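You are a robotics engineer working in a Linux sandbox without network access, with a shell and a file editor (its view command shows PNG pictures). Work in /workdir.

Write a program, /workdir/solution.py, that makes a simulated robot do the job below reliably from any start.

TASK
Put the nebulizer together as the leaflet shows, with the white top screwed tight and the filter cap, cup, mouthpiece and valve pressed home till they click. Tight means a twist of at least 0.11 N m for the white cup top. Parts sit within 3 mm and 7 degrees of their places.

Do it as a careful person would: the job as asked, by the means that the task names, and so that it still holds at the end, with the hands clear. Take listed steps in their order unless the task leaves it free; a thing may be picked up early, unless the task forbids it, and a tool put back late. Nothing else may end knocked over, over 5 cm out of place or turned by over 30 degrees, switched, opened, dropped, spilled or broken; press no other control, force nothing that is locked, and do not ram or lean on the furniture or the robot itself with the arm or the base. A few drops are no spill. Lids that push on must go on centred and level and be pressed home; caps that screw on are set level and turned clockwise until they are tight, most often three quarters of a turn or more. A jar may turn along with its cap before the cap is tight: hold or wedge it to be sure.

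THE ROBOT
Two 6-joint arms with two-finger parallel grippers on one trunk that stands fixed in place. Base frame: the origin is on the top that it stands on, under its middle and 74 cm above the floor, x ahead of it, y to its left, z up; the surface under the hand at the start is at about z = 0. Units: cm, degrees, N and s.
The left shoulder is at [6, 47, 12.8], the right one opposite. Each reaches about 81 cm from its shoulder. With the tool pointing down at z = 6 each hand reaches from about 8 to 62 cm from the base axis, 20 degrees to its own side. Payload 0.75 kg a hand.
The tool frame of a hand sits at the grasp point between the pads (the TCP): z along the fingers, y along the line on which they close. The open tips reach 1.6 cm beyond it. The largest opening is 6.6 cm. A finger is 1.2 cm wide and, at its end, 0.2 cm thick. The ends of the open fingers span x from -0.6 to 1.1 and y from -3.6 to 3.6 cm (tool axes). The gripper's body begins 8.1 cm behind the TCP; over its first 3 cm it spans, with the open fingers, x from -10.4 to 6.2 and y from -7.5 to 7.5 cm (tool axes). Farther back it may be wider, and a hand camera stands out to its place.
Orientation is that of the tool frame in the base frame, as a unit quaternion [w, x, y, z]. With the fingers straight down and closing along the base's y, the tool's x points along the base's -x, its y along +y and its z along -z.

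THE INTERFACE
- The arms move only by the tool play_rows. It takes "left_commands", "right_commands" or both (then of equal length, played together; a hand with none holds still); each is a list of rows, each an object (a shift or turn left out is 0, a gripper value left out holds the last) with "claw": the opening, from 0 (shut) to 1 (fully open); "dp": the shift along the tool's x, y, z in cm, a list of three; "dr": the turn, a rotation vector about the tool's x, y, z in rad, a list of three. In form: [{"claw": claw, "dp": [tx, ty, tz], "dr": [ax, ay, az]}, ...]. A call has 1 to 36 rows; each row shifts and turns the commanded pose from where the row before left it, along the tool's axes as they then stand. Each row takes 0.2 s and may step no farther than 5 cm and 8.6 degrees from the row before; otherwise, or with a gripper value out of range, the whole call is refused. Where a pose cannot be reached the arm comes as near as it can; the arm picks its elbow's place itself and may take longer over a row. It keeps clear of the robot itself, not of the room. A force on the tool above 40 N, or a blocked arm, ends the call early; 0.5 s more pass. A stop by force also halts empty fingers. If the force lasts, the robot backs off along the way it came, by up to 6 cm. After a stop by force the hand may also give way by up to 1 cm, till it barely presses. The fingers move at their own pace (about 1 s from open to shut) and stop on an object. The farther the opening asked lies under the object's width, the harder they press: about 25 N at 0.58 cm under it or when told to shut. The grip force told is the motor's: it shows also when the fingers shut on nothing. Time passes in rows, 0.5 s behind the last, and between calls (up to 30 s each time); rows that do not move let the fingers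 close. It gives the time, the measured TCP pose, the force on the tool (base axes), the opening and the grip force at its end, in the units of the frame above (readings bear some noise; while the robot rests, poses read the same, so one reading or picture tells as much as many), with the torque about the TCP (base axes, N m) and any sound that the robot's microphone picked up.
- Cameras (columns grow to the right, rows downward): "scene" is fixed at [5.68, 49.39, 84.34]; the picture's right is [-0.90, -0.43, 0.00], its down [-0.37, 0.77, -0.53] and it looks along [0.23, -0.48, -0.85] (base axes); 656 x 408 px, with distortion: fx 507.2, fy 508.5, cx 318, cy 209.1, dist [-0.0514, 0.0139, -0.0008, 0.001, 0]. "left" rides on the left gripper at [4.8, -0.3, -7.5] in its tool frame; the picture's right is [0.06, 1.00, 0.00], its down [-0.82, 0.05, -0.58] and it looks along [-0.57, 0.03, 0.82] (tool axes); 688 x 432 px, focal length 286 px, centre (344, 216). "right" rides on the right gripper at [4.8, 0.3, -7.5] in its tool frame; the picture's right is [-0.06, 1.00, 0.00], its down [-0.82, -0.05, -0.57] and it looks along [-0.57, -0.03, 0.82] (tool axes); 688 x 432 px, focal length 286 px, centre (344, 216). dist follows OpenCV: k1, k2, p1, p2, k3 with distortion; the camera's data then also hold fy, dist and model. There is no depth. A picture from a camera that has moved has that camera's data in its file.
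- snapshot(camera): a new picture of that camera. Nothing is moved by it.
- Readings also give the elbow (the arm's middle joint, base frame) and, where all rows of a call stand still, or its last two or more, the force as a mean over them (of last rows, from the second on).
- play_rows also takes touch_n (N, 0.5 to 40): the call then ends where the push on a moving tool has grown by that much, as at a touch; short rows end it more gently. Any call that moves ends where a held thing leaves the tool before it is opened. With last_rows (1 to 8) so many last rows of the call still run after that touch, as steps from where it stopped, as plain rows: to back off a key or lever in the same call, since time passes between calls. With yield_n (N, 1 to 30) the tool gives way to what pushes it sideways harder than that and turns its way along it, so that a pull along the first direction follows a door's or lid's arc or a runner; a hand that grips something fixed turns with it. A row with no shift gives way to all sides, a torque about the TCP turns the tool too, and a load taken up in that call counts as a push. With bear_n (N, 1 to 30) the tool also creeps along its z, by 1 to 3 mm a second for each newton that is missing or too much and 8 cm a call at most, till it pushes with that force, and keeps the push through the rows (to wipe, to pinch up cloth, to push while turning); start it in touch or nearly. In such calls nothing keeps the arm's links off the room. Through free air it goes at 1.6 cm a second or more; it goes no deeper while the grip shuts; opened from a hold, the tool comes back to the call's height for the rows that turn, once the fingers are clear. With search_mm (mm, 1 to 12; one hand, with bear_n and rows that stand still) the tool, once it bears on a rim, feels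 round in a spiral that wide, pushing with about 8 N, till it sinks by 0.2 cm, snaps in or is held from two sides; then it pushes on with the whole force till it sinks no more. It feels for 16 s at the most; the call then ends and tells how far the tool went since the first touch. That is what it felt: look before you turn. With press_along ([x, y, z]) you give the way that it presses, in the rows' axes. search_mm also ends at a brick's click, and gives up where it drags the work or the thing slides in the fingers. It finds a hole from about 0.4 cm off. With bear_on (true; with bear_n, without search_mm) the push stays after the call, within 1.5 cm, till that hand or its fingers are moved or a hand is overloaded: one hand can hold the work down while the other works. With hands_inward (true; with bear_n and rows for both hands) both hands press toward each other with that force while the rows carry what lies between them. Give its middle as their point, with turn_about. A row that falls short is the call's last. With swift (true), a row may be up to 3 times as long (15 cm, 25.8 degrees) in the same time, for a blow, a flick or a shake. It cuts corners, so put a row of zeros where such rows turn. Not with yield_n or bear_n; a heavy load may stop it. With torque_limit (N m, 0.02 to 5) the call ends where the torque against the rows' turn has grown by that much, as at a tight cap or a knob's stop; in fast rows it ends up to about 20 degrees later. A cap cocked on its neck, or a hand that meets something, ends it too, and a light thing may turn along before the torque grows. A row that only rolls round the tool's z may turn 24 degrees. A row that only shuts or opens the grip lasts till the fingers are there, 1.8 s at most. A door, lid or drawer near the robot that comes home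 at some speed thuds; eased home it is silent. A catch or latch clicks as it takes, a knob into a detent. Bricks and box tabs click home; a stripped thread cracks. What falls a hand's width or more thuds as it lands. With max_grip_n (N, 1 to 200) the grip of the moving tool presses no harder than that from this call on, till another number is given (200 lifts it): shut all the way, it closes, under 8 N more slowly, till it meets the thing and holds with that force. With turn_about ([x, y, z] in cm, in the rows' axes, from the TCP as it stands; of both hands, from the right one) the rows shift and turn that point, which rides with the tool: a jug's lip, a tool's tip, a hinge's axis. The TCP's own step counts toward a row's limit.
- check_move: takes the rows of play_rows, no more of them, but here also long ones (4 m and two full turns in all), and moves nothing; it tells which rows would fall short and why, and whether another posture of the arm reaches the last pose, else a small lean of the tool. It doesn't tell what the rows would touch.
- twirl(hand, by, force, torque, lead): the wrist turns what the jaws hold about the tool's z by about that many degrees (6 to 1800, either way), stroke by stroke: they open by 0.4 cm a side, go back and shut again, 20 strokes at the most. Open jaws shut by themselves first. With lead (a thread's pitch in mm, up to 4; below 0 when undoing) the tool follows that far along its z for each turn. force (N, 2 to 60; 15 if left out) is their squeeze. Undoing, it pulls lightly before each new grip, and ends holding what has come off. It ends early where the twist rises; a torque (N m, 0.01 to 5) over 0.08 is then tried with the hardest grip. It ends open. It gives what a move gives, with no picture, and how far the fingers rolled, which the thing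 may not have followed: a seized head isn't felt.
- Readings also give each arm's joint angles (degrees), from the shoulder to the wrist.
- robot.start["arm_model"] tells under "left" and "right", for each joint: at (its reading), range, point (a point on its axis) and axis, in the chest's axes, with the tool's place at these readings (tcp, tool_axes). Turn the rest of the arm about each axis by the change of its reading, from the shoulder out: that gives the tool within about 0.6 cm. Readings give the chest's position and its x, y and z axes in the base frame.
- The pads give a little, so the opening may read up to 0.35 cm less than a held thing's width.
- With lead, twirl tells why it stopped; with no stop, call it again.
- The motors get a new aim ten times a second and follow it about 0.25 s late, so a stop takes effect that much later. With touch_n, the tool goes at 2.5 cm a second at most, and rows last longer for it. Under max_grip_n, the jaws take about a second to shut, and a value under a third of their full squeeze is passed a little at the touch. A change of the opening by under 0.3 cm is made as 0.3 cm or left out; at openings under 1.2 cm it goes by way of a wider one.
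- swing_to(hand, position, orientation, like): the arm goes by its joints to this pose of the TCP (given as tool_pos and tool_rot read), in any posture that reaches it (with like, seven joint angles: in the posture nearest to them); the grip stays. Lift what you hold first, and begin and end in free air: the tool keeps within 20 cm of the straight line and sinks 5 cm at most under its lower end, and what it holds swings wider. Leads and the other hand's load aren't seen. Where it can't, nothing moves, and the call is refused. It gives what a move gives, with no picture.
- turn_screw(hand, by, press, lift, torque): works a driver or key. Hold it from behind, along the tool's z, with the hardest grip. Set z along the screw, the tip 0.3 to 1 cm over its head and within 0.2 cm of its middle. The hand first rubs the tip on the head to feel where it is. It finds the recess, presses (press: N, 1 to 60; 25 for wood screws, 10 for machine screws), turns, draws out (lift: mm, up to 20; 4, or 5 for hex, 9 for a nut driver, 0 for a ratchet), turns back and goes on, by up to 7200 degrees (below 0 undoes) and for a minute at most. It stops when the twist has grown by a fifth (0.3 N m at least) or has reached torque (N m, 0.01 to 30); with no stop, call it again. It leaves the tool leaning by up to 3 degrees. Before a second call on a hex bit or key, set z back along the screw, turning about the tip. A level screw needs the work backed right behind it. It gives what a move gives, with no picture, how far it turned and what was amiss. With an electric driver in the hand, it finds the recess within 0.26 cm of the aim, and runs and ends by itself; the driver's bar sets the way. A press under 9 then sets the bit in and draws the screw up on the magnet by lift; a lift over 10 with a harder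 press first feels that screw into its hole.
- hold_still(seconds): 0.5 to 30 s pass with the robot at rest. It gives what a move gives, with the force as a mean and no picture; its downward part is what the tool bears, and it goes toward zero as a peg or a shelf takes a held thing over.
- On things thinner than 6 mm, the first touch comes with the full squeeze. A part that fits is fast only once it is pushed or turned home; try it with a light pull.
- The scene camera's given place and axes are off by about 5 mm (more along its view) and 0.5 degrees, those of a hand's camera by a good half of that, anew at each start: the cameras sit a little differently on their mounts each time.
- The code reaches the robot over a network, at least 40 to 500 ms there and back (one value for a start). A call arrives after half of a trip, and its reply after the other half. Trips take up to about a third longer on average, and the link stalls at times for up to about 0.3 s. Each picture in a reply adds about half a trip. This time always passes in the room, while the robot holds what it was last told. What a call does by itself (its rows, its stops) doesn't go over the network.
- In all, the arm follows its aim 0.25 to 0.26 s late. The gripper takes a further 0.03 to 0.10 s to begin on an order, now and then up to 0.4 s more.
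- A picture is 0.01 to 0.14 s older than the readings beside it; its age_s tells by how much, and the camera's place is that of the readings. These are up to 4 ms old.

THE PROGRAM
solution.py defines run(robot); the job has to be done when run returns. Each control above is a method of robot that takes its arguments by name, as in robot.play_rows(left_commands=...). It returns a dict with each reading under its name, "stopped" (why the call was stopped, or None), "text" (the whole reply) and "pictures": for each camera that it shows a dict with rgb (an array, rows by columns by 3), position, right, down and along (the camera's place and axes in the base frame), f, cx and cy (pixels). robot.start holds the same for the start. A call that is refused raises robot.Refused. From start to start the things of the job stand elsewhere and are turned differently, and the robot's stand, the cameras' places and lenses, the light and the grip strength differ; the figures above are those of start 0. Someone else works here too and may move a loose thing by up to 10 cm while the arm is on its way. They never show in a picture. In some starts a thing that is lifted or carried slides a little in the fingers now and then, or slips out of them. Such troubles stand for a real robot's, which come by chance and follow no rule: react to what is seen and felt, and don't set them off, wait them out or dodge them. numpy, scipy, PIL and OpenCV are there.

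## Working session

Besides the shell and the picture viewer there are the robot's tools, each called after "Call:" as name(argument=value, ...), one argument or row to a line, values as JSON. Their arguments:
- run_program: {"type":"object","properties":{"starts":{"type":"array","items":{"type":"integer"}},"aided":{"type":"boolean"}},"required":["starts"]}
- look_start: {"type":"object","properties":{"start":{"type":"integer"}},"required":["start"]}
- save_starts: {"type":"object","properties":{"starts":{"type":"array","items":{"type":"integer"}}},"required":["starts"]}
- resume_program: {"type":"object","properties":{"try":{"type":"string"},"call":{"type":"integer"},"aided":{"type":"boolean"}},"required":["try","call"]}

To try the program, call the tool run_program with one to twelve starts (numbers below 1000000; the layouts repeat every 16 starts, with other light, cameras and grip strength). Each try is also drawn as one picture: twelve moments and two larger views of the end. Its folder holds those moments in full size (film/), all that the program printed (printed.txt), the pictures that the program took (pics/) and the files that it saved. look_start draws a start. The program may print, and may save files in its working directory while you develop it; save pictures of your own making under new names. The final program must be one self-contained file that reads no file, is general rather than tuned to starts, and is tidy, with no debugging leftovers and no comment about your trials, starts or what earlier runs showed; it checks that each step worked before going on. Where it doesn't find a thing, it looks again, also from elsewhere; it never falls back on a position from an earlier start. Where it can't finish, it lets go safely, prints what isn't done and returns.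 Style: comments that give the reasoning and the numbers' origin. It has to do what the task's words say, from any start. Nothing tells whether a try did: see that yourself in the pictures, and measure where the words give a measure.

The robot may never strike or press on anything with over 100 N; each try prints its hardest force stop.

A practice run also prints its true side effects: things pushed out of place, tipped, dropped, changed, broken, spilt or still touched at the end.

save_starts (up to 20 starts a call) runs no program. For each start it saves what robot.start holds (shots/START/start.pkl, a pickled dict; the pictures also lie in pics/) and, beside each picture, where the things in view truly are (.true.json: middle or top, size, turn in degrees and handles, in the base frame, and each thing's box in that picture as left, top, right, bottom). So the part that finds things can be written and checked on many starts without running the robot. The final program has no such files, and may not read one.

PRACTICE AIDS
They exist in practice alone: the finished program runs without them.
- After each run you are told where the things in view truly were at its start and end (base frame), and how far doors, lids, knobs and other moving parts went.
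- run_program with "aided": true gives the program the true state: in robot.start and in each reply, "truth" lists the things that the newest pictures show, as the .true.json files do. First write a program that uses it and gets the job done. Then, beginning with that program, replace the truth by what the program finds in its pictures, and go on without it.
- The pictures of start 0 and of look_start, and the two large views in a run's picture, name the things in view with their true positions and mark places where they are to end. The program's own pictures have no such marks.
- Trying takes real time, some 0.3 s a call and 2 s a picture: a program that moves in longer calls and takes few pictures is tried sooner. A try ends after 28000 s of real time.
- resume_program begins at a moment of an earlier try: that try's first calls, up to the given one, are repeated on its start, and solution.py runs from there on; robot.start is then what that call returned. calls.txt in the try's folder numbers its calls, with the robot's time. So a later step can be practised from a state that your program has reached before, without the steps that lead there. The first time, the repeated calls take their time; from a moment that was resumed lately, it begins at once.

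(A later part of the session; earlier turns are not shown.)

```bash
cd /workdir && ls -la . src dev runs && wc -l src/*
```

```text
.:
total 44
drwxr-xr-x  8 agent agent 4096 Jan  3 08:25 .
drwxr-xr-x 22 root  root  4096 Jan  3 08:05 ..
drwxr-xr-x  2 agent agent 4096 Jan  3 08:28 dev
drwxr-xr-x  2 agent agent 4096 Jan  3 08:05 pics
drwxr-xr-x  8 agent agent 4096 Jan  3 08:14 runs
drwxr-xr-x 18 agent agent 4096 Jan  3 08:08 shots
-rw-r--r--  1 agent agent 6133 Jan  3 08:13 solution.py
drwxr-xr-x  2 agent agent 4096 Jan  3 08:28 src
drwxr-xr-x  3 agent agent 4096 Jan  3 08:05 start0

dev:
total 264
drwxr-xr-x 2 agent agent   4096 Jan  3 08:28 .
drwxr-xr-x 8 agent agent   4096 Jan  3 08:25 ..
-rw-r--r-- 1 agent agent   1155 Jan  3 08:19 a2.py
-rw-r--r-- 1 agent agent    872 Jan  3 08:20 a3.py
-rw-r--r-- 1 agent agent   1247 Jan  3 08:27 a4.py
-rw-r--r-- 1 agent agent   3179 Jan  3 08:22 ba.py
-rw-r--r-- 1 agent agent   3826 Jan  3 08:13 base.py
-rw-r--r-- 1 agent agent   2067 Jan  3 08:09 e1.py
-rw-r--r-- 1 agent agent   2307 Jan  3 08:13 e2.py
-rw-r--r-- 1 agent agent    808 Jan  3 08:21 f1.py
-rw-r--r-- 1 agent agent   1313 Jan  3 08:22 f2.py
-rw-r--r-- 1 agent agent   1128 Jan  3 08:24 f3.py
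-rw-r--r-- 1 agent agent   1230 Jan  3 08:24 f4.py
-rw-r--r-- 1 agent agent    653 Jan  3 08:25 f5.py
-rw-r--r-- 1 agent agent   2562 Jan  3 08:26 f6.py
-rw-r--r-- 1 agent agent 112482 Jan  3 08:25 kin.pkl
-rw-r--r-- 1 agent agent   2415 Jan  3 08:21 lib.py
-rw-r--r-- 1 agent agent   3402 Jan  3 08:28 models_v0.py
-rw-r--r-- 1 agent agent   1157 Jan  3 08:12 o1.py
-rw-r--r-- 1 agent agent  64446 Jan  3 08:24 poses2.pkl
-rw-r--r-- 1 agent agent   1505 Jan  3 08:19 sheet.py
-rw-r--r-- 1 agent agent   2068 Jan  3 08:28 t1.py
-rw-r--r-- 1 agent agent   7040 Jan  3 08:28 vision_v0.py

runs:
total 32
drwxr-xr-x 8 agent agent 4096 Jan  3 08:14 .
drwxr-xr-x 8 agent agent 4096 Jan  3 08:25 ..
drwxr-xr-x 3 agent agent 4096 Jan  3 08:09 002_start3
drwxr-xr-x 4 agent agent 4096 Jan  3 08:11 003_start3
drwxr-xr-x 4 agent agent 4096 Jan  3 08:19 004_start11
drwxr-xr-x 4 agent agent 4096 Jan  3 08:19 004_start3
drwxr-xr-x 4 agent agent 4096 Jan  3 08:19 004_start4
drwxr-xr-x 4 agent agent 4096 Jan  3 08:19 004_start8

src:
total 60
drwxr-xr-x 2 agent agent 4096 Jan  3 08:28 .
drwxr-xr-x 8 agent agent 4096 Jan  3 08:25 ..
-rw-r--r-- 1 agent agent 1853 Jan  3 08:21 10_geometry.py
-rw-r--r-- 1 agent agent 6057 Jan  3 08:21 20_shape.py
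-rw-r--r-- 1 agent agent 5087 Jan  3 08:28 30_models.py
-rw-r--r-- 1 agent agent 9007 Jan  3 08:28 40_vision.py
-rw-r--r-- 1 agent agent 8465 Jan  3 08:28 50_arm.py
-rw-r--r-- 1 agent agent 6605 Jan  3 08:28 60_world.py
   67 src/10_geometry.py
  117 src/20_shape.py
  137 src/30_models.py
  163 src/40_vision.py
  171 src/50_arm.py
  133 src/60_world.py
  788 total
```

```bash
cd /workdir && cat src/00* src/10_geometry.py src/20_shape.py src/30_models.py
```

```text
import cv2
import numpy as np
from scipy.spatial.transform import Rotation

UP = np.array([0.0, 0.0, 1.0])


# --------------------------------------------------------------------------
# Geometry. Poses are 4 x 4 matrices; lengths are in cm, angles in degrees.
# --------------------------------------------------------------------------

def shift(x, y, z):
    pose = np.eye(4)
    pose[:3, 3] = x, y, z
    return pose


def turn(axis, degrees):
    """A turn about "x", "y" or "z"."""
    i, j = {"x": (1, 2), "y": (2, 0), "z": (0, 1)}[axis]
    cos, sin = np.cos(np.radians(degrees)), np.sin(np.radians(degrees))
    pose = np.eye(4)
    pose[i, i], pose[i, j], pose[j, i], pose[j, j] = cos, -sin, sin, cos
    return pose


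def inverse(pose):
    result = np.eye(4)
    result[:3, :3] = pose[:3, :3].T
    result[:3, 3] = -pose[:3, :3].T @ pose[:3, 3]
    return result


def carry(pose, points):
    return np.asarray(points, float) @ pose[:3, :3].T + pose[:3, 3]


def nudged(pose, step):
    """The pose shifted by step[:3] and turned about its origin by step[3:]."""
    result = pose.copy()
    result[:3, :3] = Rotation.from_rotvec(step[3:], degrees=True).as_matrix() @ pose[:3, :3]
    result[:3, 3] += step[:3]
    return result


def step_between(first, second):
    """The step for which nudged(first, step) is second."""
    turned = Rotation.from_matrix(second[:3, :3] @ first[:3, :3].T)
    return np.r_[second[:3, 3] - first[:3, 3], turned.as_rotvec(degrees=True)]


def heading(vector):
    return float(np.degrees(np.arctan2(vector[1], vector[0])))


def tilt_of(pose):
    return float(np.degrees(np.arccos(np.clip(pose[2, 2], -1, 1))))


def wrapped(angle, period=360.0):
    return (angle + period / 2) % period - period / 2


def unit(vectors):
    return vectors / (np.linalg.norm(vectors, axis=-1, keepdims=True) + 1e-12)


# --------------------------------------------------------------------------
# Models of the things: the edges that they show and the solids that hide edges.
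# --------------------------------------------------------------------------

# How an edge looks: a channel of View, and whether that channel is higher (1)
# or lower (-1) inside the edge than outside it; 0 allows either.
BRIGHT, DARK, EITHER = (0, 1), (0, -1), (0, 0)
BLUE, ORANGE, GREEN, GRAY = (1, 1), (1, -1), (2, 1), (3, 1)


def loop(radius, core, spacing):
    """Points and outward normals round a rectangle of half sizes `core`,
    grown by `radius`: a circle if the core is 0, a rectangle if the radius is."""
    points, normals = [], []
    for quarter in range(4):
        out, along = turn("z", 90 * quarter)[:3, :2].T
        depth, length = core if quarter % 2 == 0 else core[::-1]
        count = int(2 * length / spacing)
        for share in (np.arange(count) + 0.5) / max(count, 1):
            points.append(out * (depth + radius) + along * length * (2 * share - 1))
            normals.append(out)
        count = int(np.ceil(1.5 * radius / spacing))
        for angle in (np.arange(count) + 0.5) / max(count, 1) * np.pi / 2:
            normal = out * np.cos(angle) + along * np.sin(angle)
            points.append(out * depth + along * length + normal * radius)
            normals.append(normal)
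    return np.array(points), np.array(normals)


class Shape:
    """A thing in its own frame: origin in the middle of its foot, z up."""

    def __init__(self):
        self.edges, self.tubes, self.boxes = [], [], []

    def rim(self, z, radius, look, side="all", at=(0, 0), core=(0, 0), hole=False,
            spacing=0.16):
        """A level edge. It may count only where its wall faces the eye ("near")
        or faces away ("far"). A "crease" is a near edge whose wall is seen
        broadly enough to be told from the wall's other edge."""
        points, normals = loop(radius, core, spacing)
        points = points + (*at, z)
        normals = -normals if hole else normals
        tangents = np.cross(UP, normals)
        low, high = {"all": (-2, 2), "near": (0, 2), "far": (-2, 0), "crease": (0.17, 2)}[side]

        def seen_from(eye):
            facing = np.sum(unit(eye - points) * normals, 1)
            return points, tangents, normals, (facing > low) & (facing <= high)
        self.edges.append((seen_from, look))

    def line(self, first, last, outward, look, spacing=0.16):
        first, last = np.array(first, float), np.array(last, float)
        count = int(np.ceil(np.linalg.norm(last - first) / spacing))
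        points = first + np.outer((np.arange(count) + 0.5) / count, last - first)
        fixed = (points, np.tile(unit(last - first), (count, 1)),
                 np.tile(np.array(outward, float), (count, 1)), np.ones(count, bool))
        self.edges.append((lambda eye: fixed, look))

    def flanks(self, low, high, radius, look, at=(0, 0)):
        """The two outlines of an upright cylinder."""
        count = int(np.ceil((high - low) / 0.25))
        heights = np.tile(low + (np.arange(count) + 0.5) / count * (high - low), 2)

        def seen_from(eye):
            offset = eye[:2] - at
            distance = np.hypot(*offset)
            spread = np.arccos(radius / max(distance, radius))
            angles = np.arctan2(offset[1], offset[0]) + np.repeat([spread, -spread], count)
            normals = np.c_[np.cos(angles), np.sin(angles), np.zeros(2 * count)]
            points = normals * radius + (*at, 0) + np.outer(heights, UP)
            broad = distance > radius + 0.1 * abs(eye[2] - high)
            return points, np.tile(UP, (2 * count, 1)), normals, np.full(2 * count, broad)
        self.edges.append((seen_from, look))

    def shoulder(self, z, radius, core, rounding, look, spacing):
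        """The outline of a rounded upper edge whose middle line lies at z."""
        middles, outward = loop(radius, core, spacing)
        tangents = np.cross(UP, outward)

        def seen_from(eye):
            level, height = np.sum((eye - middles) * outward, 1), eye[2] - z
            angle = np.arctan2(height, level) - np.arccos(
                np.minimum(rounding / np.hypot(level, height), 1))
            normals = outward * np.cos(angle)[:, None] + np.outer(np.sin(angle), UP)
            return middles + z * UP + rounding * normals, tangents, normals, angle > 0.05
        self.edges.append((seen_from, look))

    def tube(self, low, high, inner, outer, at=(0, 0)):
        self.tubes.append((low, high, inner, outer, np.array(at, float)))

    def box(self, low, high):
        self.boxes.append((np.array(low, float), np.array(high, float)))

    def outline(self, eye):
        """Points, tangents, outward normals, whether each counts, and its look."""
        pieces = [(*piece, np.tile(look, (len(piece[0]), 1)))
                  for piece, look in ((seen_from(eye), look) for seen_from, look in self.edges)]
        return [np.concatenate(column) for column in zip(*pieces)]

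    def hides(self, eye, points, grow):
        """Which points lie behind the solids, these being grown by `grow`."""
        rays = eye - points + 1e-9
        hidden = np.zeros(len(points), bool)
        for low, high in self.boxes:
            ends = np.stack([(low - grow - points) / rays, (high + grow - points) / rays])
            hidden |= np.maximum(ends.min(0).max(1), 0) < np.minimum(ends.max(0).min(1), 1)
        for low, high, inner, outer, at in self.tubes:
            ends = (np.array([[low - grow], [high + grow]]) - points[:, 2]) / rays[:, 2]
            enter, leave = np.maximum(ends.min(0), 0), np.minimum(ends.max(0), 1)
            flat, way = points[:, :2] - at, rays[:, :2]
            closest = np.clip(-np.sum(flat * way, 1) / np.sum(way * way, 1), enter, leave)
            radii = np.linalg.norm(flat + way * np.stack([closest, enter, leave])[..., None], axis=2)
            hidden |= (enter < leave) & (radii[0] < outer + grow) & (radii.max(0) > inner - grow)
        return hidden


# The finger on the tool's +y side, with its pad at y = 0: its outline as the hand's
# camera sees it, from the root of the pad over the tip to the back of the knuckle.
FINGER_OUTLINE = np.array([
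    (-3.85, 1.01, -9.0), (-0.18, 0.03, 1.6), (0.79, 0.03, 1.6), (0.79, 0.16, 1.6),
    (1.57, 1.7, -2.0), (1.75, 2.0, -3.2), (1.75, 9.0, -3.2), (1.75, 9.0, -9.0)])


def fingers_shape(width):
    shape = Shape()
    for side in (1, -1):
        root, far, near, outer, back = (FINGER_OUTLINE[:5] + (0, width / 2, 0)) * (1, side, 1)
        shape.line(far, (far + root) / 2, (0, -side, 0), DARK)
        shape.line(far, near, UP, DARK, spacing=0.08)
        shape.line(outer, back, (1, 0, 0), DARK)
    return shape


def compressor_shape(deck=7.81, hx=8.48, hy=6.48, rounding=1.06, base=0.65, bx=8.47, by=6.48, sx=3.5, sy=0.0, so=1.845, si=1.45, st=9.08,
                     sit=8.88, fx=-4.5, fy=0.0, fo=1.29, fi=0.96, ft=8.68, fit=8.48, dot=0.37):
    shape = Shape()
    core = (hx - rounding, hy - rounding)
    shape.shoulder(deck - rounding, 0, core, rounding, BRIGHT, 0.29)
    shape.rim(base, 0.5, BLUE, "crease", core=(bx - 0.5, by - 0.5), spacing=0.47)
    shape.box((-core[0], -core[1], 0), (*core, deck))
    shape.box((-hx + 0.1, -hy + 0.1, base + 0.1), (hx - 0.1, hy - 0.1, deck - rounding))
    at = (sx, sy)
    shape.rim(st, 0, DARK, "far", at, (so, so), spacing=0.17)
    shape.rim(st, 0, BRIGHT, "crease", at, (so, so), spacing=0.17)
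    shape.rim(deck, 0, DARK, "near", at, (so, so), spacing=0.17)
    shape.rim(sit, 0, DARK, "far", at, (si, si), hole=True, spacing=0.17)
    shape.rim(deck, 0, DARK, "near", at, (si, si), hole=True, spacing=0.17)
    shape.rim(deck, dot, DARK, at=at, spacing=0.1)
    for sign in (-1, 1):
        for inner, top in ((si, sit), (si + 0.15, st)):
            a, b = sorted((sign * inner, sign * so))
            shape.box((sx + a, sy - so, deck), (sx + b, sy + so, top))
            shape.box((sx - so, sy + a, deck), (sx + so, sy + b, top))
    at = (fx, fy)
    shape.rim(ft, fo, DARK, "far", at)
    shape.rim(ft, fo, BRIGHT, "crease", at)
    shape.rim(deck, fo, DARK, "near", at)
    shape.rim(fit, fi, DARK, "far", at, hole=True)
    shape.rim(deck, fi, DARK, "near", at, hole=True)
    shape.tube(deck, fit, fi, fo, at)
    shape.tube(deck, ft, fi + 0.12, fo, at)
    for x in (-6.3, -5.61, -5.23, -4.44, -3.9, -3.2):
        for side in (-1, 1):
            shape.line((x + 0.075 * side, -3.35, deck), (x + 0.075 * side, -2.65, deck), (side, 0, 0), DARK)
    return shape


def tray_shape(half=8.485, corner=1.25, top=1.02, foot=8.44, footz=0.37):
    shape = Shape()
    shape.rim(top, corner, GRAY, "far", core=(half - corner,) * 2, spacing=0.3)
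    shape.rim(footz, corner, GRAY, "near", core=(foot - corner,) * 2, spacing=0.3)
    return shape


def drum(shape, low, high, radius, look, crease=BRIGHT):
    shape.rim(high, radius, look, "far")
    shape.rim(high, radius, crease, "crease")
    shape.rim(low, radius, look, "near")
    shape.flanks(low, high, radius, look)
    shape.tube(low, high, -1, radius)


def filter_shape(r=0.905, h=2.0):
    shape = Shape()
    shape.rim(h, r, BRIGHT, spacing=0.1)
    shape.rim(0, r, EITHER, "crease")
    shape.flanks(0, h, r, EITHER)
    shape.tube(0, h, -1, r)
    return shape


def cap_shape(r=1.645, h=2.3, low=0.04):
    shape = Shape()
    drum(shape, low, h, r, BLUE)
    return shape


def cup_shape(ro=2.08, ri=1.89, h=5.79, foot=1.4, floor=1.6, rb=2.05):
    shape = Shape()
    shape.rim(h, ro, BRIGHT, "far")
    shape.rim(h, ri, BRIGHT, hole=True)
    shape.rim(floor, rb, EITHER, "crease")
    shape.flanks(floor, h - 1, rb, EITHER)
    shape.rim(0, 0, EITHER, "near", core=(foot, foot), spacing=0.12)
    shape.tube(floor, h, ri, rb)
    shape.tube(floor, floor + 0.2, -1, rb)
    shape.box((-foot, -foot, 0), (foot, foot, floor))
    return shape


def baffle_shape(r0=1.19, h0=0.25, r1=0.7, h1=3.0, r2=0.57, h=4.9):
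    shape = Shape()
    shape.rim(0.05, r0, GREEN, "near")
    shape.rim(h0, r0, GREEN, "far")
    shape.rim(h, r2, GREEN, spacing=0.1)
    shape.flanks(h1, h, r2, GREEN)
    shape.tube(0.05, h0, -1, r0)
    shape.tube(0, h1, -1, r1)
    shape.tube(0, h, -1, r2)
    return shape


def top_shape(r=2.5, h0=1.4, ro=1.05, ri=0.858, h=3.4):
    shape = Shape()
    shape.rim(h0, r, BRIGHT)
    shape.rim(0, r, EITHER, "crease")
    shape.rim(h, ri, BRIGHT, hole=True, spacing=0.1)
    shape.tube(0, h0, -1, r)
    shape.tube(0, h, ri, ro)
    return shape


def mouthpiece_shape(ro=1.42, ri=1.134, h=4.48):
    shape = Shape()
    shape.rim(h, ro, BRIGHT)
    shape.rim(h, ri, BRIGHT, hole=True)
    shape.rim(0, ro, EITHER, "crease")
    shape.flanks(0, h, ro, EITHER)
    shape.tube(0, h, ri, ro)
    shape.box((-1.2, -4.3, 2.0), (1.2, -1.2, 3.5))
    return shape


def valve_shape(r=1.494, low=0.72, high=1.7, dot=0.82, h=1.85):
    shape = Shape()
    shape.rim(high, r, ORANGE, "far")
    shape.rim(low, r, ORANGE, "near")
    shape.flanks(low, high, r, ORANGE)
    shape.rim(h, dot, BLUE)
    shape.tube(low, high, -1, r)
    return shape

cat: 'src/00*': No such file or directory
```

```bash
cd /workdir && cat src/40_vision.py
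```

```text
# --------------------------------------------------------------------------
# Seeing: models are laid on the edges in a picture.
# --------------------------------------------------------------------------

class Body:
    """A shape at a pose."""

    def __init__(self, shape, pose):
        self.shape, self.pose = shape, pose


def sample(image, pixels):
    """Bilinear values of an image at an array (n, m, 2) of columns and rows."""
    return cv2.remap(image, pixels.astype(np.float32), None, cv2.INTER_LINEAR,
                     borderMode=cv2.BORDER_CONSTANT)


class View:
    """A hand camera's picture, and the pose that the camera is thought to have."""

    FAINT = 2.5   # grey levels per pixel; the grain stays below this after smoothing
    GLARE = 0.35  # px by which blur and overexposure may move an edge

    def __init__(self, picture, pose):
        self.rgb = picture["rgb"]
        self.focal, self.centre = picture["f"], np.array([picture["cx"], picture["cy"]]) - 0.5
        self.pose = pose
        red, green, blue = cv2.split(cv2.GaussianBlur(self.rgb.astype(np.float32), (0, 0), 0.8))
        # The last channel is a ratio, so that shadows on the table make no edge in it.
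        self.channels = np.dstack([(red + green + blue) / 3, blue - red, green - (red + blue) / 2,
                                   100 * np.log((blue + 8) / (red + 8))])
        self.free = np.zeros(self.rgb.shape[:2], np.float32)
        self.free[3:-3, 3:-3] = 1

    def project(self, points):
        local = carry(inverse(self.pose), points)
        depth = np.maximum(local[..., 2:], 0.1)
        return self.centre + self.focal * local[..., :2] / depth

    def edges_of(self, body, others=()):
        """The body's edge points that should be in sight: places, pixels, outward
        directions in the picture, pixels moved outward per cm, and looks."""
        eye = self.pose[:3, 3]
        own_eye = carry(inverse(body.pose), eye)
        points, tangents, normals, seen, looks = body.shape.outline(own_eye)
        seen = seen & ~body.shape.hides(own_eye, points, -0.02)
        points = carry(body.pose, points)
        for other in others:
            if other is not body:
                back = inverse(other.pose)
                seen &= ~other.shape.hides(carry(back, eye), carry(back, points), 0.12)
        pixels = self.project(points)
        depth = (points - eye) @ self.pose[:3, 2]
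        seen &= (depth > 1) & (sample(self.free, pixels[None])[0] > 0.99)
        self.index = np.flatnonzero(seen)  #DEV
        points, pixels, depth, looks = points[seen], pixels[seen], depth[seen], looks[seen]
        # An edge moves in the picture only as it leaves its plane through the eye.
        plane = np.cross(points - eye, tangents[seen] @ body.pose[:3, :3].T)
        plane *= np.sign(np.sum(plane * (normals[seen] @ body.pose[:3, :3].T), 1))[:, None]
        outward = plane @ self.pose[:3, :2]
        length = np.linalg.norm(outward, axis=1, keepdims=True) + 1e-9
        return points, pixels, outward / length, plane / length * self.focal / depth[:, None], looks

    def match(self, pixels, outward, looks, reach):
        """How far outward (px) the picture has such an edge, and a weight (0: none)."""
        if not len(pixels):
            return np.zeros(0), np.zeros(0)
        offsets = np.arange(-reach - 1, reach + 1.01, 0.5)
        line = pixels[:, None] + outward[:, None] * offsets[:, None]
        rows = np.arange(len(pixels))
        values = sample(self.channels, line)[rows, :, looks[:, 0]]
        fall = values[:, :-2] - values[:, 2:]
        fall = np.where(looks[:, 1:] == 0, np.abs(fall), fall * looks[:, 1:])
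        before, middle, after = fall[:, :-2], fall[:, 1:-1], fall[:, 2:]
        peak = (middle >= before) & (middle > after) & (middle > self.FAINT)
        peak &= sample(self.free, line)[:, 2:-2] > 0.99
        offsets = offsets[2:-2]
        merit = peak * np.sqrt(np.abs(middle)) * np.exp(-0.7 * (offsets / reach) ** 2)
        best = merit.argmax(1)
        before, middle, after = before[rows, best], middle[rows, best], after[rows, best]
        fine = 0.25 * (after - before) / np.maximum(2 * middle - before - after, 1e-6)
        weight = peak[rows, best] * np.clip(middle / (3 * self.FAINT), 0, 1)
        return np.where(weight > 0, offsets[best] + fine, 0), weight

    def agreement(self, body, others=(), within=1.2):
        """The share of the body's edge points in sight that the picture confirms,
        and their number."""
        _, pixels, outward, _, looks = self.edges_of(body, others)
        distance, weight = self.match(pixels, outward, looks, 2)
        found = int(np.sum((weight > 0) & (np.abs(distance) < within)))
        return found / max(len(pixels), 1), found

    def hide_fingers(self, tool, width):
        """Takes the fingers, with a margin, out of what counts as seen."""
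        covered = np.zeros(self.free.shape, np.uint8)
        for side in (1, -1):
            corners = (FINGER_OUTLINE + (0, width / 2, 0)) * (1, side, 1)
            pixels = self.project(carry(tool, corners))
            cv2.fillPoly(covered, [np.round(pixels).astype(np.int32)], 1)
        self.free[cv2.dilate(covered, np.ones((7, 7), np.uint8)) > 0] = 0

    def fit(self, body, doubt, others=()):
        """Moves the body till its edges lie on the picture's.

        `doubt` is the covariance of its present pose, as a step. Each round looks for
        edges within a shrinking reach and takes a robust least-squares step. A seventh
        unknown takes up the glare by which bright areas spread into dark ones.
        Returns the information (inverse covariance) that the edges gave."""
        root = np.diag(np.full(7, self.GLARE))
        root[:6, :6] = np.linalg.cholesky(doubt + 1e-10 * np.eye(6))
        first, moved = body.pose, np.zeros(7)
        reach, last_rounds = None, 2
        while last_rounds:
            points, pixels, outward, gain, looks = self.edges_of(body, others)
            if len(points) < 8:
                return np.zeros((6, 6))
            lever = points - body.pose[:3, 3]
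            slopes = np.c_[gain, np.radians(np.cross(lever, gain)), looks[:, 1]]
            rows = slopes @ root
            reach = (min(2.5 * np.median(np.linalg.norm(rows, axis=1)) + 2, 14)
                     if reach is None else max(0.68 * reach, 2))
            last_rounds -= reach == 2
            distances, weights = self.match(pixels, outward, looks, reach)
            distances = distances - rows[:, 6] * moved[6]
            step = np.zeros(7)
            for scale in np.geomspace(reach, max(reach / 5, 0.45), 6):
                # Neighbours along an edge err alike, so each counts for little.
                trust = 0.4 * weights / (1 + ((distances - rows @ step) / scale) ** 2)
                step = np.linalg.solve((rows.T * trust) @ rows + np.eye(7),
                                       (rows.T * trust) @ distances - moved)
            moved += step
            body.pose = nudged(first, root[:6] @ moved)
        full = (slopes.T * trust) @ slopes
        return full[:6, :6] - np.outer(full[6, :6], full[6, :6]) / (full[6, 6] + self.GLARE ** -2)

    def likely_poses(self, shape, stances, low, high, grid, blur, others=(), count=5):
        """The poses at which the shape's edges meet the picture's best, out of
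        `stances` shifted over a grid (cm) that covers the level rectangle low..high."""
        soft = cv2.GaussianBlur(self.channels, (0, 0), blur)
        cells = 14   # a tile of so many grid cells is seen from nearly one direction
        ticks = (np.arange(cells) - (cells - 1) / 2) * grid
        offsets = np.array([(x, y, 0) for x in ticks for y in ticks])
        tile = cells * grid
        scored = []
        for x in np.arange(low[0] + tile / 2, high[0] + tile / 2, tile):
            for y in np.arange(low[1] + tile / 2, high[1] + tile / 2, tile):
                for stance in stances:
                    body = Body(shape, shift(x, y, 0) @ stance)
                    points, _, outward, _, looks = self.edges_of(body, others)
                    if len(points) < 25:
                        continue
                    some = np.linspace(0, len(points) - 1, min(len(points), 130)).astype(int)
                    pixels = self.project(points[some, None] + offsets)
                    across = outward[some, None] * blur
                    fall = sample(soft, pixels - across) - sample(soft, pixels + across)
                    fall, sign = fall[np.arange(len(some)), :, looks[some, 0]], looks[some, 1:]
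                    fall = np.where(sign == 0, np.abs(fall) - self.FAINT, fall * sign)
                    score = np.mean(np.tanh(fall / 12) * sample(self.free, pixels), axis=0)
                    scored.append((score.max() * len(points) ** 0.5,
                                   shift(*offsets[score.argmax()]) @ body.pose))
        return [pose for _, pose in sorted(scored, key=lambda entry: -entry[0])[:count]]
```

```bash
cd /workdir && cat src/50_arm.py src/60_world.py
```

```text
# --------------------------------------------------------------------------
# The arms.
# --------------------------------------------------------------------------

class Trouble(Exception):
    """A step did not go as it should."""


class Arm:
    """One arm. Poses given to it and taken from it are true ones: `errors`, which
    the World keeps up to date from the pictures, tell how they differ from readings."""

    # Standard deviations of the errors, from the robot's description: six joint
    # offsets, the sag of six joints under the hand's weight, the shoulder's place,
    # the camera's step on its mount, and a step of the tool that these leave over.
    ERRORS = np.r_[0.7, 0.8, 0.8, 2.5, 2.5, 2.5, 0.01, 0.6, 0.8, 0.5, 0.8, 0.01, 0.6, 0.3, 0.15,
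                   0.3, 0.3, 0.3, 0.3, 0.3, 0.3, 0.025, 0.025, 0.025, 0.08, 0.08, 0.1]
    MOUNT, REST = slice(15, 21), slice(21, 27)
    # Degrees by which friction keeps each joint behind its command.
    FRICTION = np.array([0.1, 0.72, 0.3, 0.15, 0.25, 0.2])

    def __init__(self, robot, side):
        self.robot, self.side = robot, side
        model = robot.start["arm_model"][side]
        joints = [0, 1, 3, 4, 5, 6]   # the third of the seven listed is rigid
        points = np.array(model["point"])[joints] + robot.start["chest position"]
        tool = shift(*np.add(model["tcp"], robot.start["chest position"]))
        tool[:3, :3] = Rotation.from_matrix(np.transpose(model["tool_axes"])).as_matrix()
        self.limits = np.array(model["range"])[joints] + (4, -4)
        self.mirror = np.sign(model["axis"][0][2])
        self.shoulder = points[1]
        links = np.diff([points[1], points[2], points[4], tool[:3, 3]], axis=0)
        self.upper, self.fore, self.hand = np.linalg.norm(links, axis=1)
        self.crank = np.degrees(np.arccos(links[0, 2] / self.upper)) * np.sign(
            links[0, :2] @ links[1, :2]) - model["at"][1]
        self.mount = inverse(tool) @ camera_pose(robot.start["pictures"][side])
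        self.errors = np.zeros(len(self.ERRORS))
        self.sounds = []
        self.lag = np.zeros(6)
        self.read(robot.start)
        self.aim = self.joints.copy()

    def chain(self, joints):
        """The tool's pose by the readings, and each joint's axis and a point on it."""
        swung = shift(*self.shoulder) @ turn("z", self.mirror * joints[0])
        elbow = swung @ turn("y", joints[1] + self.crank) @ shift(0, 0, self.upper)
        wrist = (elbow @ turn("y", joints[2] - self.crank - 90) @ shift(self.fore, 0, 0)
                 @ turn("x", self.mirror * joints[3]))
        tool = (wrist @ turn("y", joints[4] + 90) @ turn("z", self.mirror * joints[5])
                @ shift(0, 0, self.hand))
        axes = np.array([self.mirror * UP, swung[:3, 1], swung[:3, 1], self.mirror * wrist[:3, 0],
                         wrist[:3, 1], self.mirror * tool[:3, 2]])
        return tool, axes, np.array([swung, swung, elbow, wrist, wrist, wrist])[:, :3, 3]

    def unchain(self, tool):
        """The joints that read as this tool pose; the elbow is straight if it is too far."""
        wrist = tool[:3, 3] - self.hand * tool[:3, 2] - self.shoulder
        span = min(np.linalg.norm(wrist), self.upper + self.fore - 1e-6)
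        lean = np.degrees(np.arctan2(np.hypot(wrist[0], wrist[1]), wrist[2]))
        at_shoulder, at_wrist = (
            np.degrees(np.arccos(np.clip((near ** 2 + span ** 2 - far ** 2) / (2 * near * span), -1, 1)))
            for near, far in ((self.upper, self.fore), (self.fore, self.upper)))
        second = lean - at_shoulder - self.crank
        forearm = turn("z", heading(wrist)) @ turn("y", lean + at_wrist - 90)
        local = forearm[:3, :3].T @ tool[:3, :3]
        return np.array([
            self.mirror * heading(wrist), second, lean + at_wrist - second,
            self.mirror * heading((-local[2, 2], local[1, 2])),
            np.degrees(np.arccos(np.clip(local[0, 2], -1, 1))),
            self.mirror * heading((-local[0, 0], local[0, 1]))])

    def true_tool(self, joints, errors):
        tool, axes, points = self.chain(joints)
        # The hand's weight acts some 12 cm behind the TCP; 50 cm is a usual lever.
        load = -np.cross(axes, carry(tool, (0, 0, -12)) - points)[:, 2] / 50
        tool = self.chain(joints + errors[:6] + errors[6:12] * load)[0]
        return nudged(shift(*errors[12:15]) @ tool, errors[self.REST])

    def true_camera(self, errors):
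        return self.true_tool(self.joints, errors) @ nudged(self.mount, errors[self.MOUNT])

    @property
    def tool(self):
        return self.true_tool(self.joints, self.errors)

    def joints_for(self, tool):
        """The joint readings at which the tool truly has this pose."""
        read = tool
        for _ in range(3):
            read = nudged(read, step_between(self.true_tool(self.unchain(read), self.errors), tool))
        return self.unchain(read)

    def can_hold(self, joints, bend=14):
        """Whether the joints are in range, with the elbow and the wrist bent enough
        to move the tool in any direction."""
        return bool(np.all((joints > self.limits[:, 0]) & (joints < self.limits[:, 1]))
                    and joints[2] - self.crank > bend and joints[4] > 12)

    def read(self, reply):
        w, x, y, z = reply[self.side + "_tool_rot"]
        tool = shift(*reply[self.side + "_tool_pos"])
        tool[:3, :3] = Rotation.from_quat([x, y, z, w]).as_matrix()
        self.joints = self.unchain(tool)
        self.width = reply[self.side + "_width"]
        self.reply = reply

    def play(self, rows, **options):
        reply = self.robot.play_rows(**{self.side + "_commands": rows}, **options)
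        self.read(reply)
        return reply

    def follow(self, path, free=True, **options):
        """Takes the joints along a path, a row for each entry. The command leads each
        joint by its friction. In free air, where the joints came to rest tells where
        the command stands, which the robot does not report."""
        if free:
            self.aim += 0.8 * (self.joints + self.lag - self.aim)
        rows, before = [], self.joints if free else self.aim - self.lag
        for joints in path:
            self.lag = np.clip(self.lag + 10 * (joints - before), -self.FRICTION, self.FRICTION)
            step = step_between(np.eye(4), inverse(self.chain(self.aim)[0])
                                @ self.chain(joints + self.lag)[0])
            rows.append({"dp": step[:3].tolist(), "dr": np.radians(step[3:]).tolist()})
            self.aim, before = joints + self.lag, joints
        rows.append({})   # time to settle
        for first in range(0, len(rows), 36):
            reply = self.play(rows[first:first + 36], **options)
            if reply["stopped"]:
                self.aim = self.joints + self.lag
                break
        return reply

    def path_through(self, poses, pace=2.5, start=None):
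        """Joints along straight lines through the poses, `pace` cm apart at most."""
        path, here = [], self.tool if start is None else start
        for pose in poses:
            step = step_between(here, pose)
            count = int(max(np.linalg.norm(step[:3]) / pace, np.linalg.norm(step[3:]) / 5.5)) + 1
            path += [self.joints_for(nudged(here, step * k / count)) for k in range(1, count + 1)]
            here = pose
        if not all(self.can_hold(joints, bend=5) for joints in path):
            raise Trouble(f"the {self.side} arm cannot reach there")
        return path

    def move(self, *poses, pace=2.5, **options):
        reply = self.follow(self.path_through(poses, pace), **options)
        if reply["stopped"]:
            raise Trouble(f"the {self.side} arm was stopped: {reply['stopped']}")

    def settle(self, pose, within=0.04, tries=4):
        """Goes to the pose and corrects what friction leaves."""
        for _ in range(tries):
            miss = step_between(self.tool, pose)
            if np.linalg.norm(miss * (1, 1, 0.25, 0.02, 0.02, 0.02)) < within:
                break
            self.move(pose, pace=1.0)

    def jaws(self, width, **options):
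        self.play([{"claw": float(np.clip(width / WIDEST, 0, 1))}, {}], **options)


WIDEST = 6.6


def camera_pose(picture):
    pose = shift(*picture["position"])
    axes = np.transpose([picture["right"], picture["down"], picture["along"]])
    pose[:3, :3] = Rotation.from_matrix(axes).as_matrix()
    return pose


# --------------------------------------------------------------------------
# What is known: one Kalman filter over the arms' errors and the things' poses.
# --------------------------------------------------------------------------

def spread(*deviations):
    return np.diag(np.square(deviations))


class World:
    def __init__(self, robot, arms, shapes):
        self.robot, self.arms, self.shapes = robot, arms, shapes
        self.things = {}
        self.slots, size = {}, 0
        for key, length in [(arm, len(Arm.ERRORS)) for arm in arms] + [(name, 6) for name in shapes]:
            self.slots[key] = np.arange(size, size + length)
            size += length
        self.doubt = np.zeros((size, size))
        for arm in arms:
            self.renew(self.slots[arm], Arm.ERRORS)

    def renew(self, slots, deviations):
        """Makes these unknowns independent of all that was seen so far."""
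        self.doubt[slots, :] = 0
        self.doubt[:, slots] = 0
        self.doubt[slots, slots] = np.square(deviations)

    def put(self, name, pose, deviations):
        self.things[name] = Body(self.shapes[name], pose)
        self.renew(self.slots[name], deviations)

    def loosen(self, name, deviations):
        self.doubt[self.slots[name], self.slots[name]] += np.square(deviations)

    def view(self, arm, pressing=False):
        picture = self.robot.snapshot(camera=arm.side)["pictures"][arm.side]
        arm.joints = arm.unchain(camera_pose(picture) @ inverse(arm.mount))
        arm.errors[Arm.REST] = 0
        self.renew(self.slots[arm][Arm.REST], Arm.ERRORS[Arm.REST] * (8 if pressing else 1))
        view = View(picture, arm.true_camera(arm.errors))
        view.hide_fingers(arm.tool, arm.width)
        return view

    def update(self, slopes, doubt, step, information):
        """Takes in a fit that moved a pose by `step` under the prior `doubt`;
        `slopes` tells how that pose depends on the unknowns."""
        cross = self.doubt @ slopes.T
        change = cross @ np.linalg.solve(doubt, step)
        self.doubt -= cross @ np.linalg.solve(np.eye(6) + information @ doubt, information) @ cross.T
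        self.doubt = (self.doubt + self.doubt.T) / 2
        for arm in self.arms:
            arm.errors += change[self.slots[arm]]
        for name, thing in self.things.items():
            thing.pose = nudged(thing.pose, change[self.slots[name]])

    def find_mount(self, arm, picture):
        """Finds how the camera sits on the hand from the fingers in its picture."""
        view = View(picture, nudged(arm.mount, arm.errors[Arm.MOUNT]))
        # The fingers are nearly black; capping the brightness blanks other edges.
        light = view.channels[..., 0]
        np.minimum(light, 0.6 * np.percentile(light, 75), out=light)
        slopes = np.zeros((6, len(self.doubt)))
        slopes[:, self.slots[arm][Arm.MOUNT]] = -lever_of(-view.pose[:3, 3])
        doubt = slopes @ self.doubt @ slopes.T + spread(0.02, 0.02, 0.04, 0.15, 0.15, 0.15)
        shape, fits = fingers_shape(arm.width), []
        for start in view.likely_poses(shape, [shift(0, 0, z) for z in (-0.6, -0.3, 0, 0.3, 0.6)],
                                       (-1.05, -1.05), (1, 1), 0.15, 4, count=3):
            fingers = Body(shape, start)
            information = view.fit(fingers, doubt)
            fits.append((view.agreement(fingers)[0], fingers.pose, information))
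        share, pose, information = max(fits, key=lambda fit: fit[0])
        if share > 0.75:
            self.update(slopes, doubt, step_between(np.eye(4), pose), information)
        return share

    def prior(self, arm, view, name):
        """How the thing's apparent pose in the view depends on the unknowns, and its
        covariance. The models' own faults add to that, more so from far away."""
        camera = np.transpose([step_between(view.pose, arm.true_camera(arm.errors + 0.01 * one))
                               for one in np.eye(len(arm.errors))]) / 0.01
        away = self.things[name].pose[:3, 3] - view.pose[:3, 3]
        slopes = np.zeros((6, len(self.doubt)))
        slopes[:, self.slots[name]] = np.eye(6)
        slopes[:, self.slots[arm]] = -lever_of(away) @ camera
        faults = spread(0.015, 0.015, 0.03, 0.15, 0.15, 0.1) * max(away @ away / 15 ** 2, 1) ** 1.5
        return slopes, slopes @ self.doubt @ slopes.T + faults

    def observe(self, arm, view, name, hiding=(), enough=0.6):
        """Fits the thing where it is expected. Returns the share of its edges that the
        picture confirms, or None if too little of it is in sight; a good fit is taken in."""
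        thing = self.things[name]
        others = [*(body for body in self.things.values() if body is not thing), *hiding]
        if len(view.edges_of(thing, others)[0]) < 30:
            return None
        slopes, doubt = self.prior(arm, view, name)
        seen = Body(thing.shape, thing.pose)
        information = view.fit(seen, doubt, others)
        share = view.agreement(seen, others)[0]
        step = step_between(thing.pose, seen.pose)
        self.chi = step @ np.linalg.solve(doubt, step)  #DEV
        if step @ np.linalg.solve(doubt, step) > 40:   # far beyond chance for six unknowns
            return 0.0
        if share >= enough:
            self.update(slopes, doubt, step, information)
            view.pose = arm.true_camera(arm.errors)
        return share

    def search(self, arm, view, name, stances, low, high, grid, blur, enough, hiding=(), count=5):
        """Looks for the thing all over the level rectangle low..high and takes it in."""
        self.things.pop(name, None)
        others = [*self.things.values(), *hiding]
        shape, fits = self.shapes[name], []
        loose = (grid, grid, 0.03, 0.05, 0.05, 6)
        for start in view.likely_poses(shape, stances, low, high, grid, blur, others, count):
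            self.put(name, start, loose)
            seen = Body(shape, start)
            view.fit(seen, self.prior(arm, view, name)[1], others)
            share, found = view.agreement(seen, others)
            fits.append((share * min(found / 40, 1), start))
        self.things.pop(name, None)
        share, start = max(fits, key=lambda fit: fit[0], default=(0, None))
        if share >= enough:
            self.put(name, start, loose)
            self.observe(arm, view, name, hiding, enough)
        return share


def lever_of(away):
    """Turns a step about one point into the same motion about a point `away` from it."""
    matrix = np.eye(6)
    matrix[:3, 3:] = np.radians(np.cross(np.eye(3), away)).T
    return matrix
```

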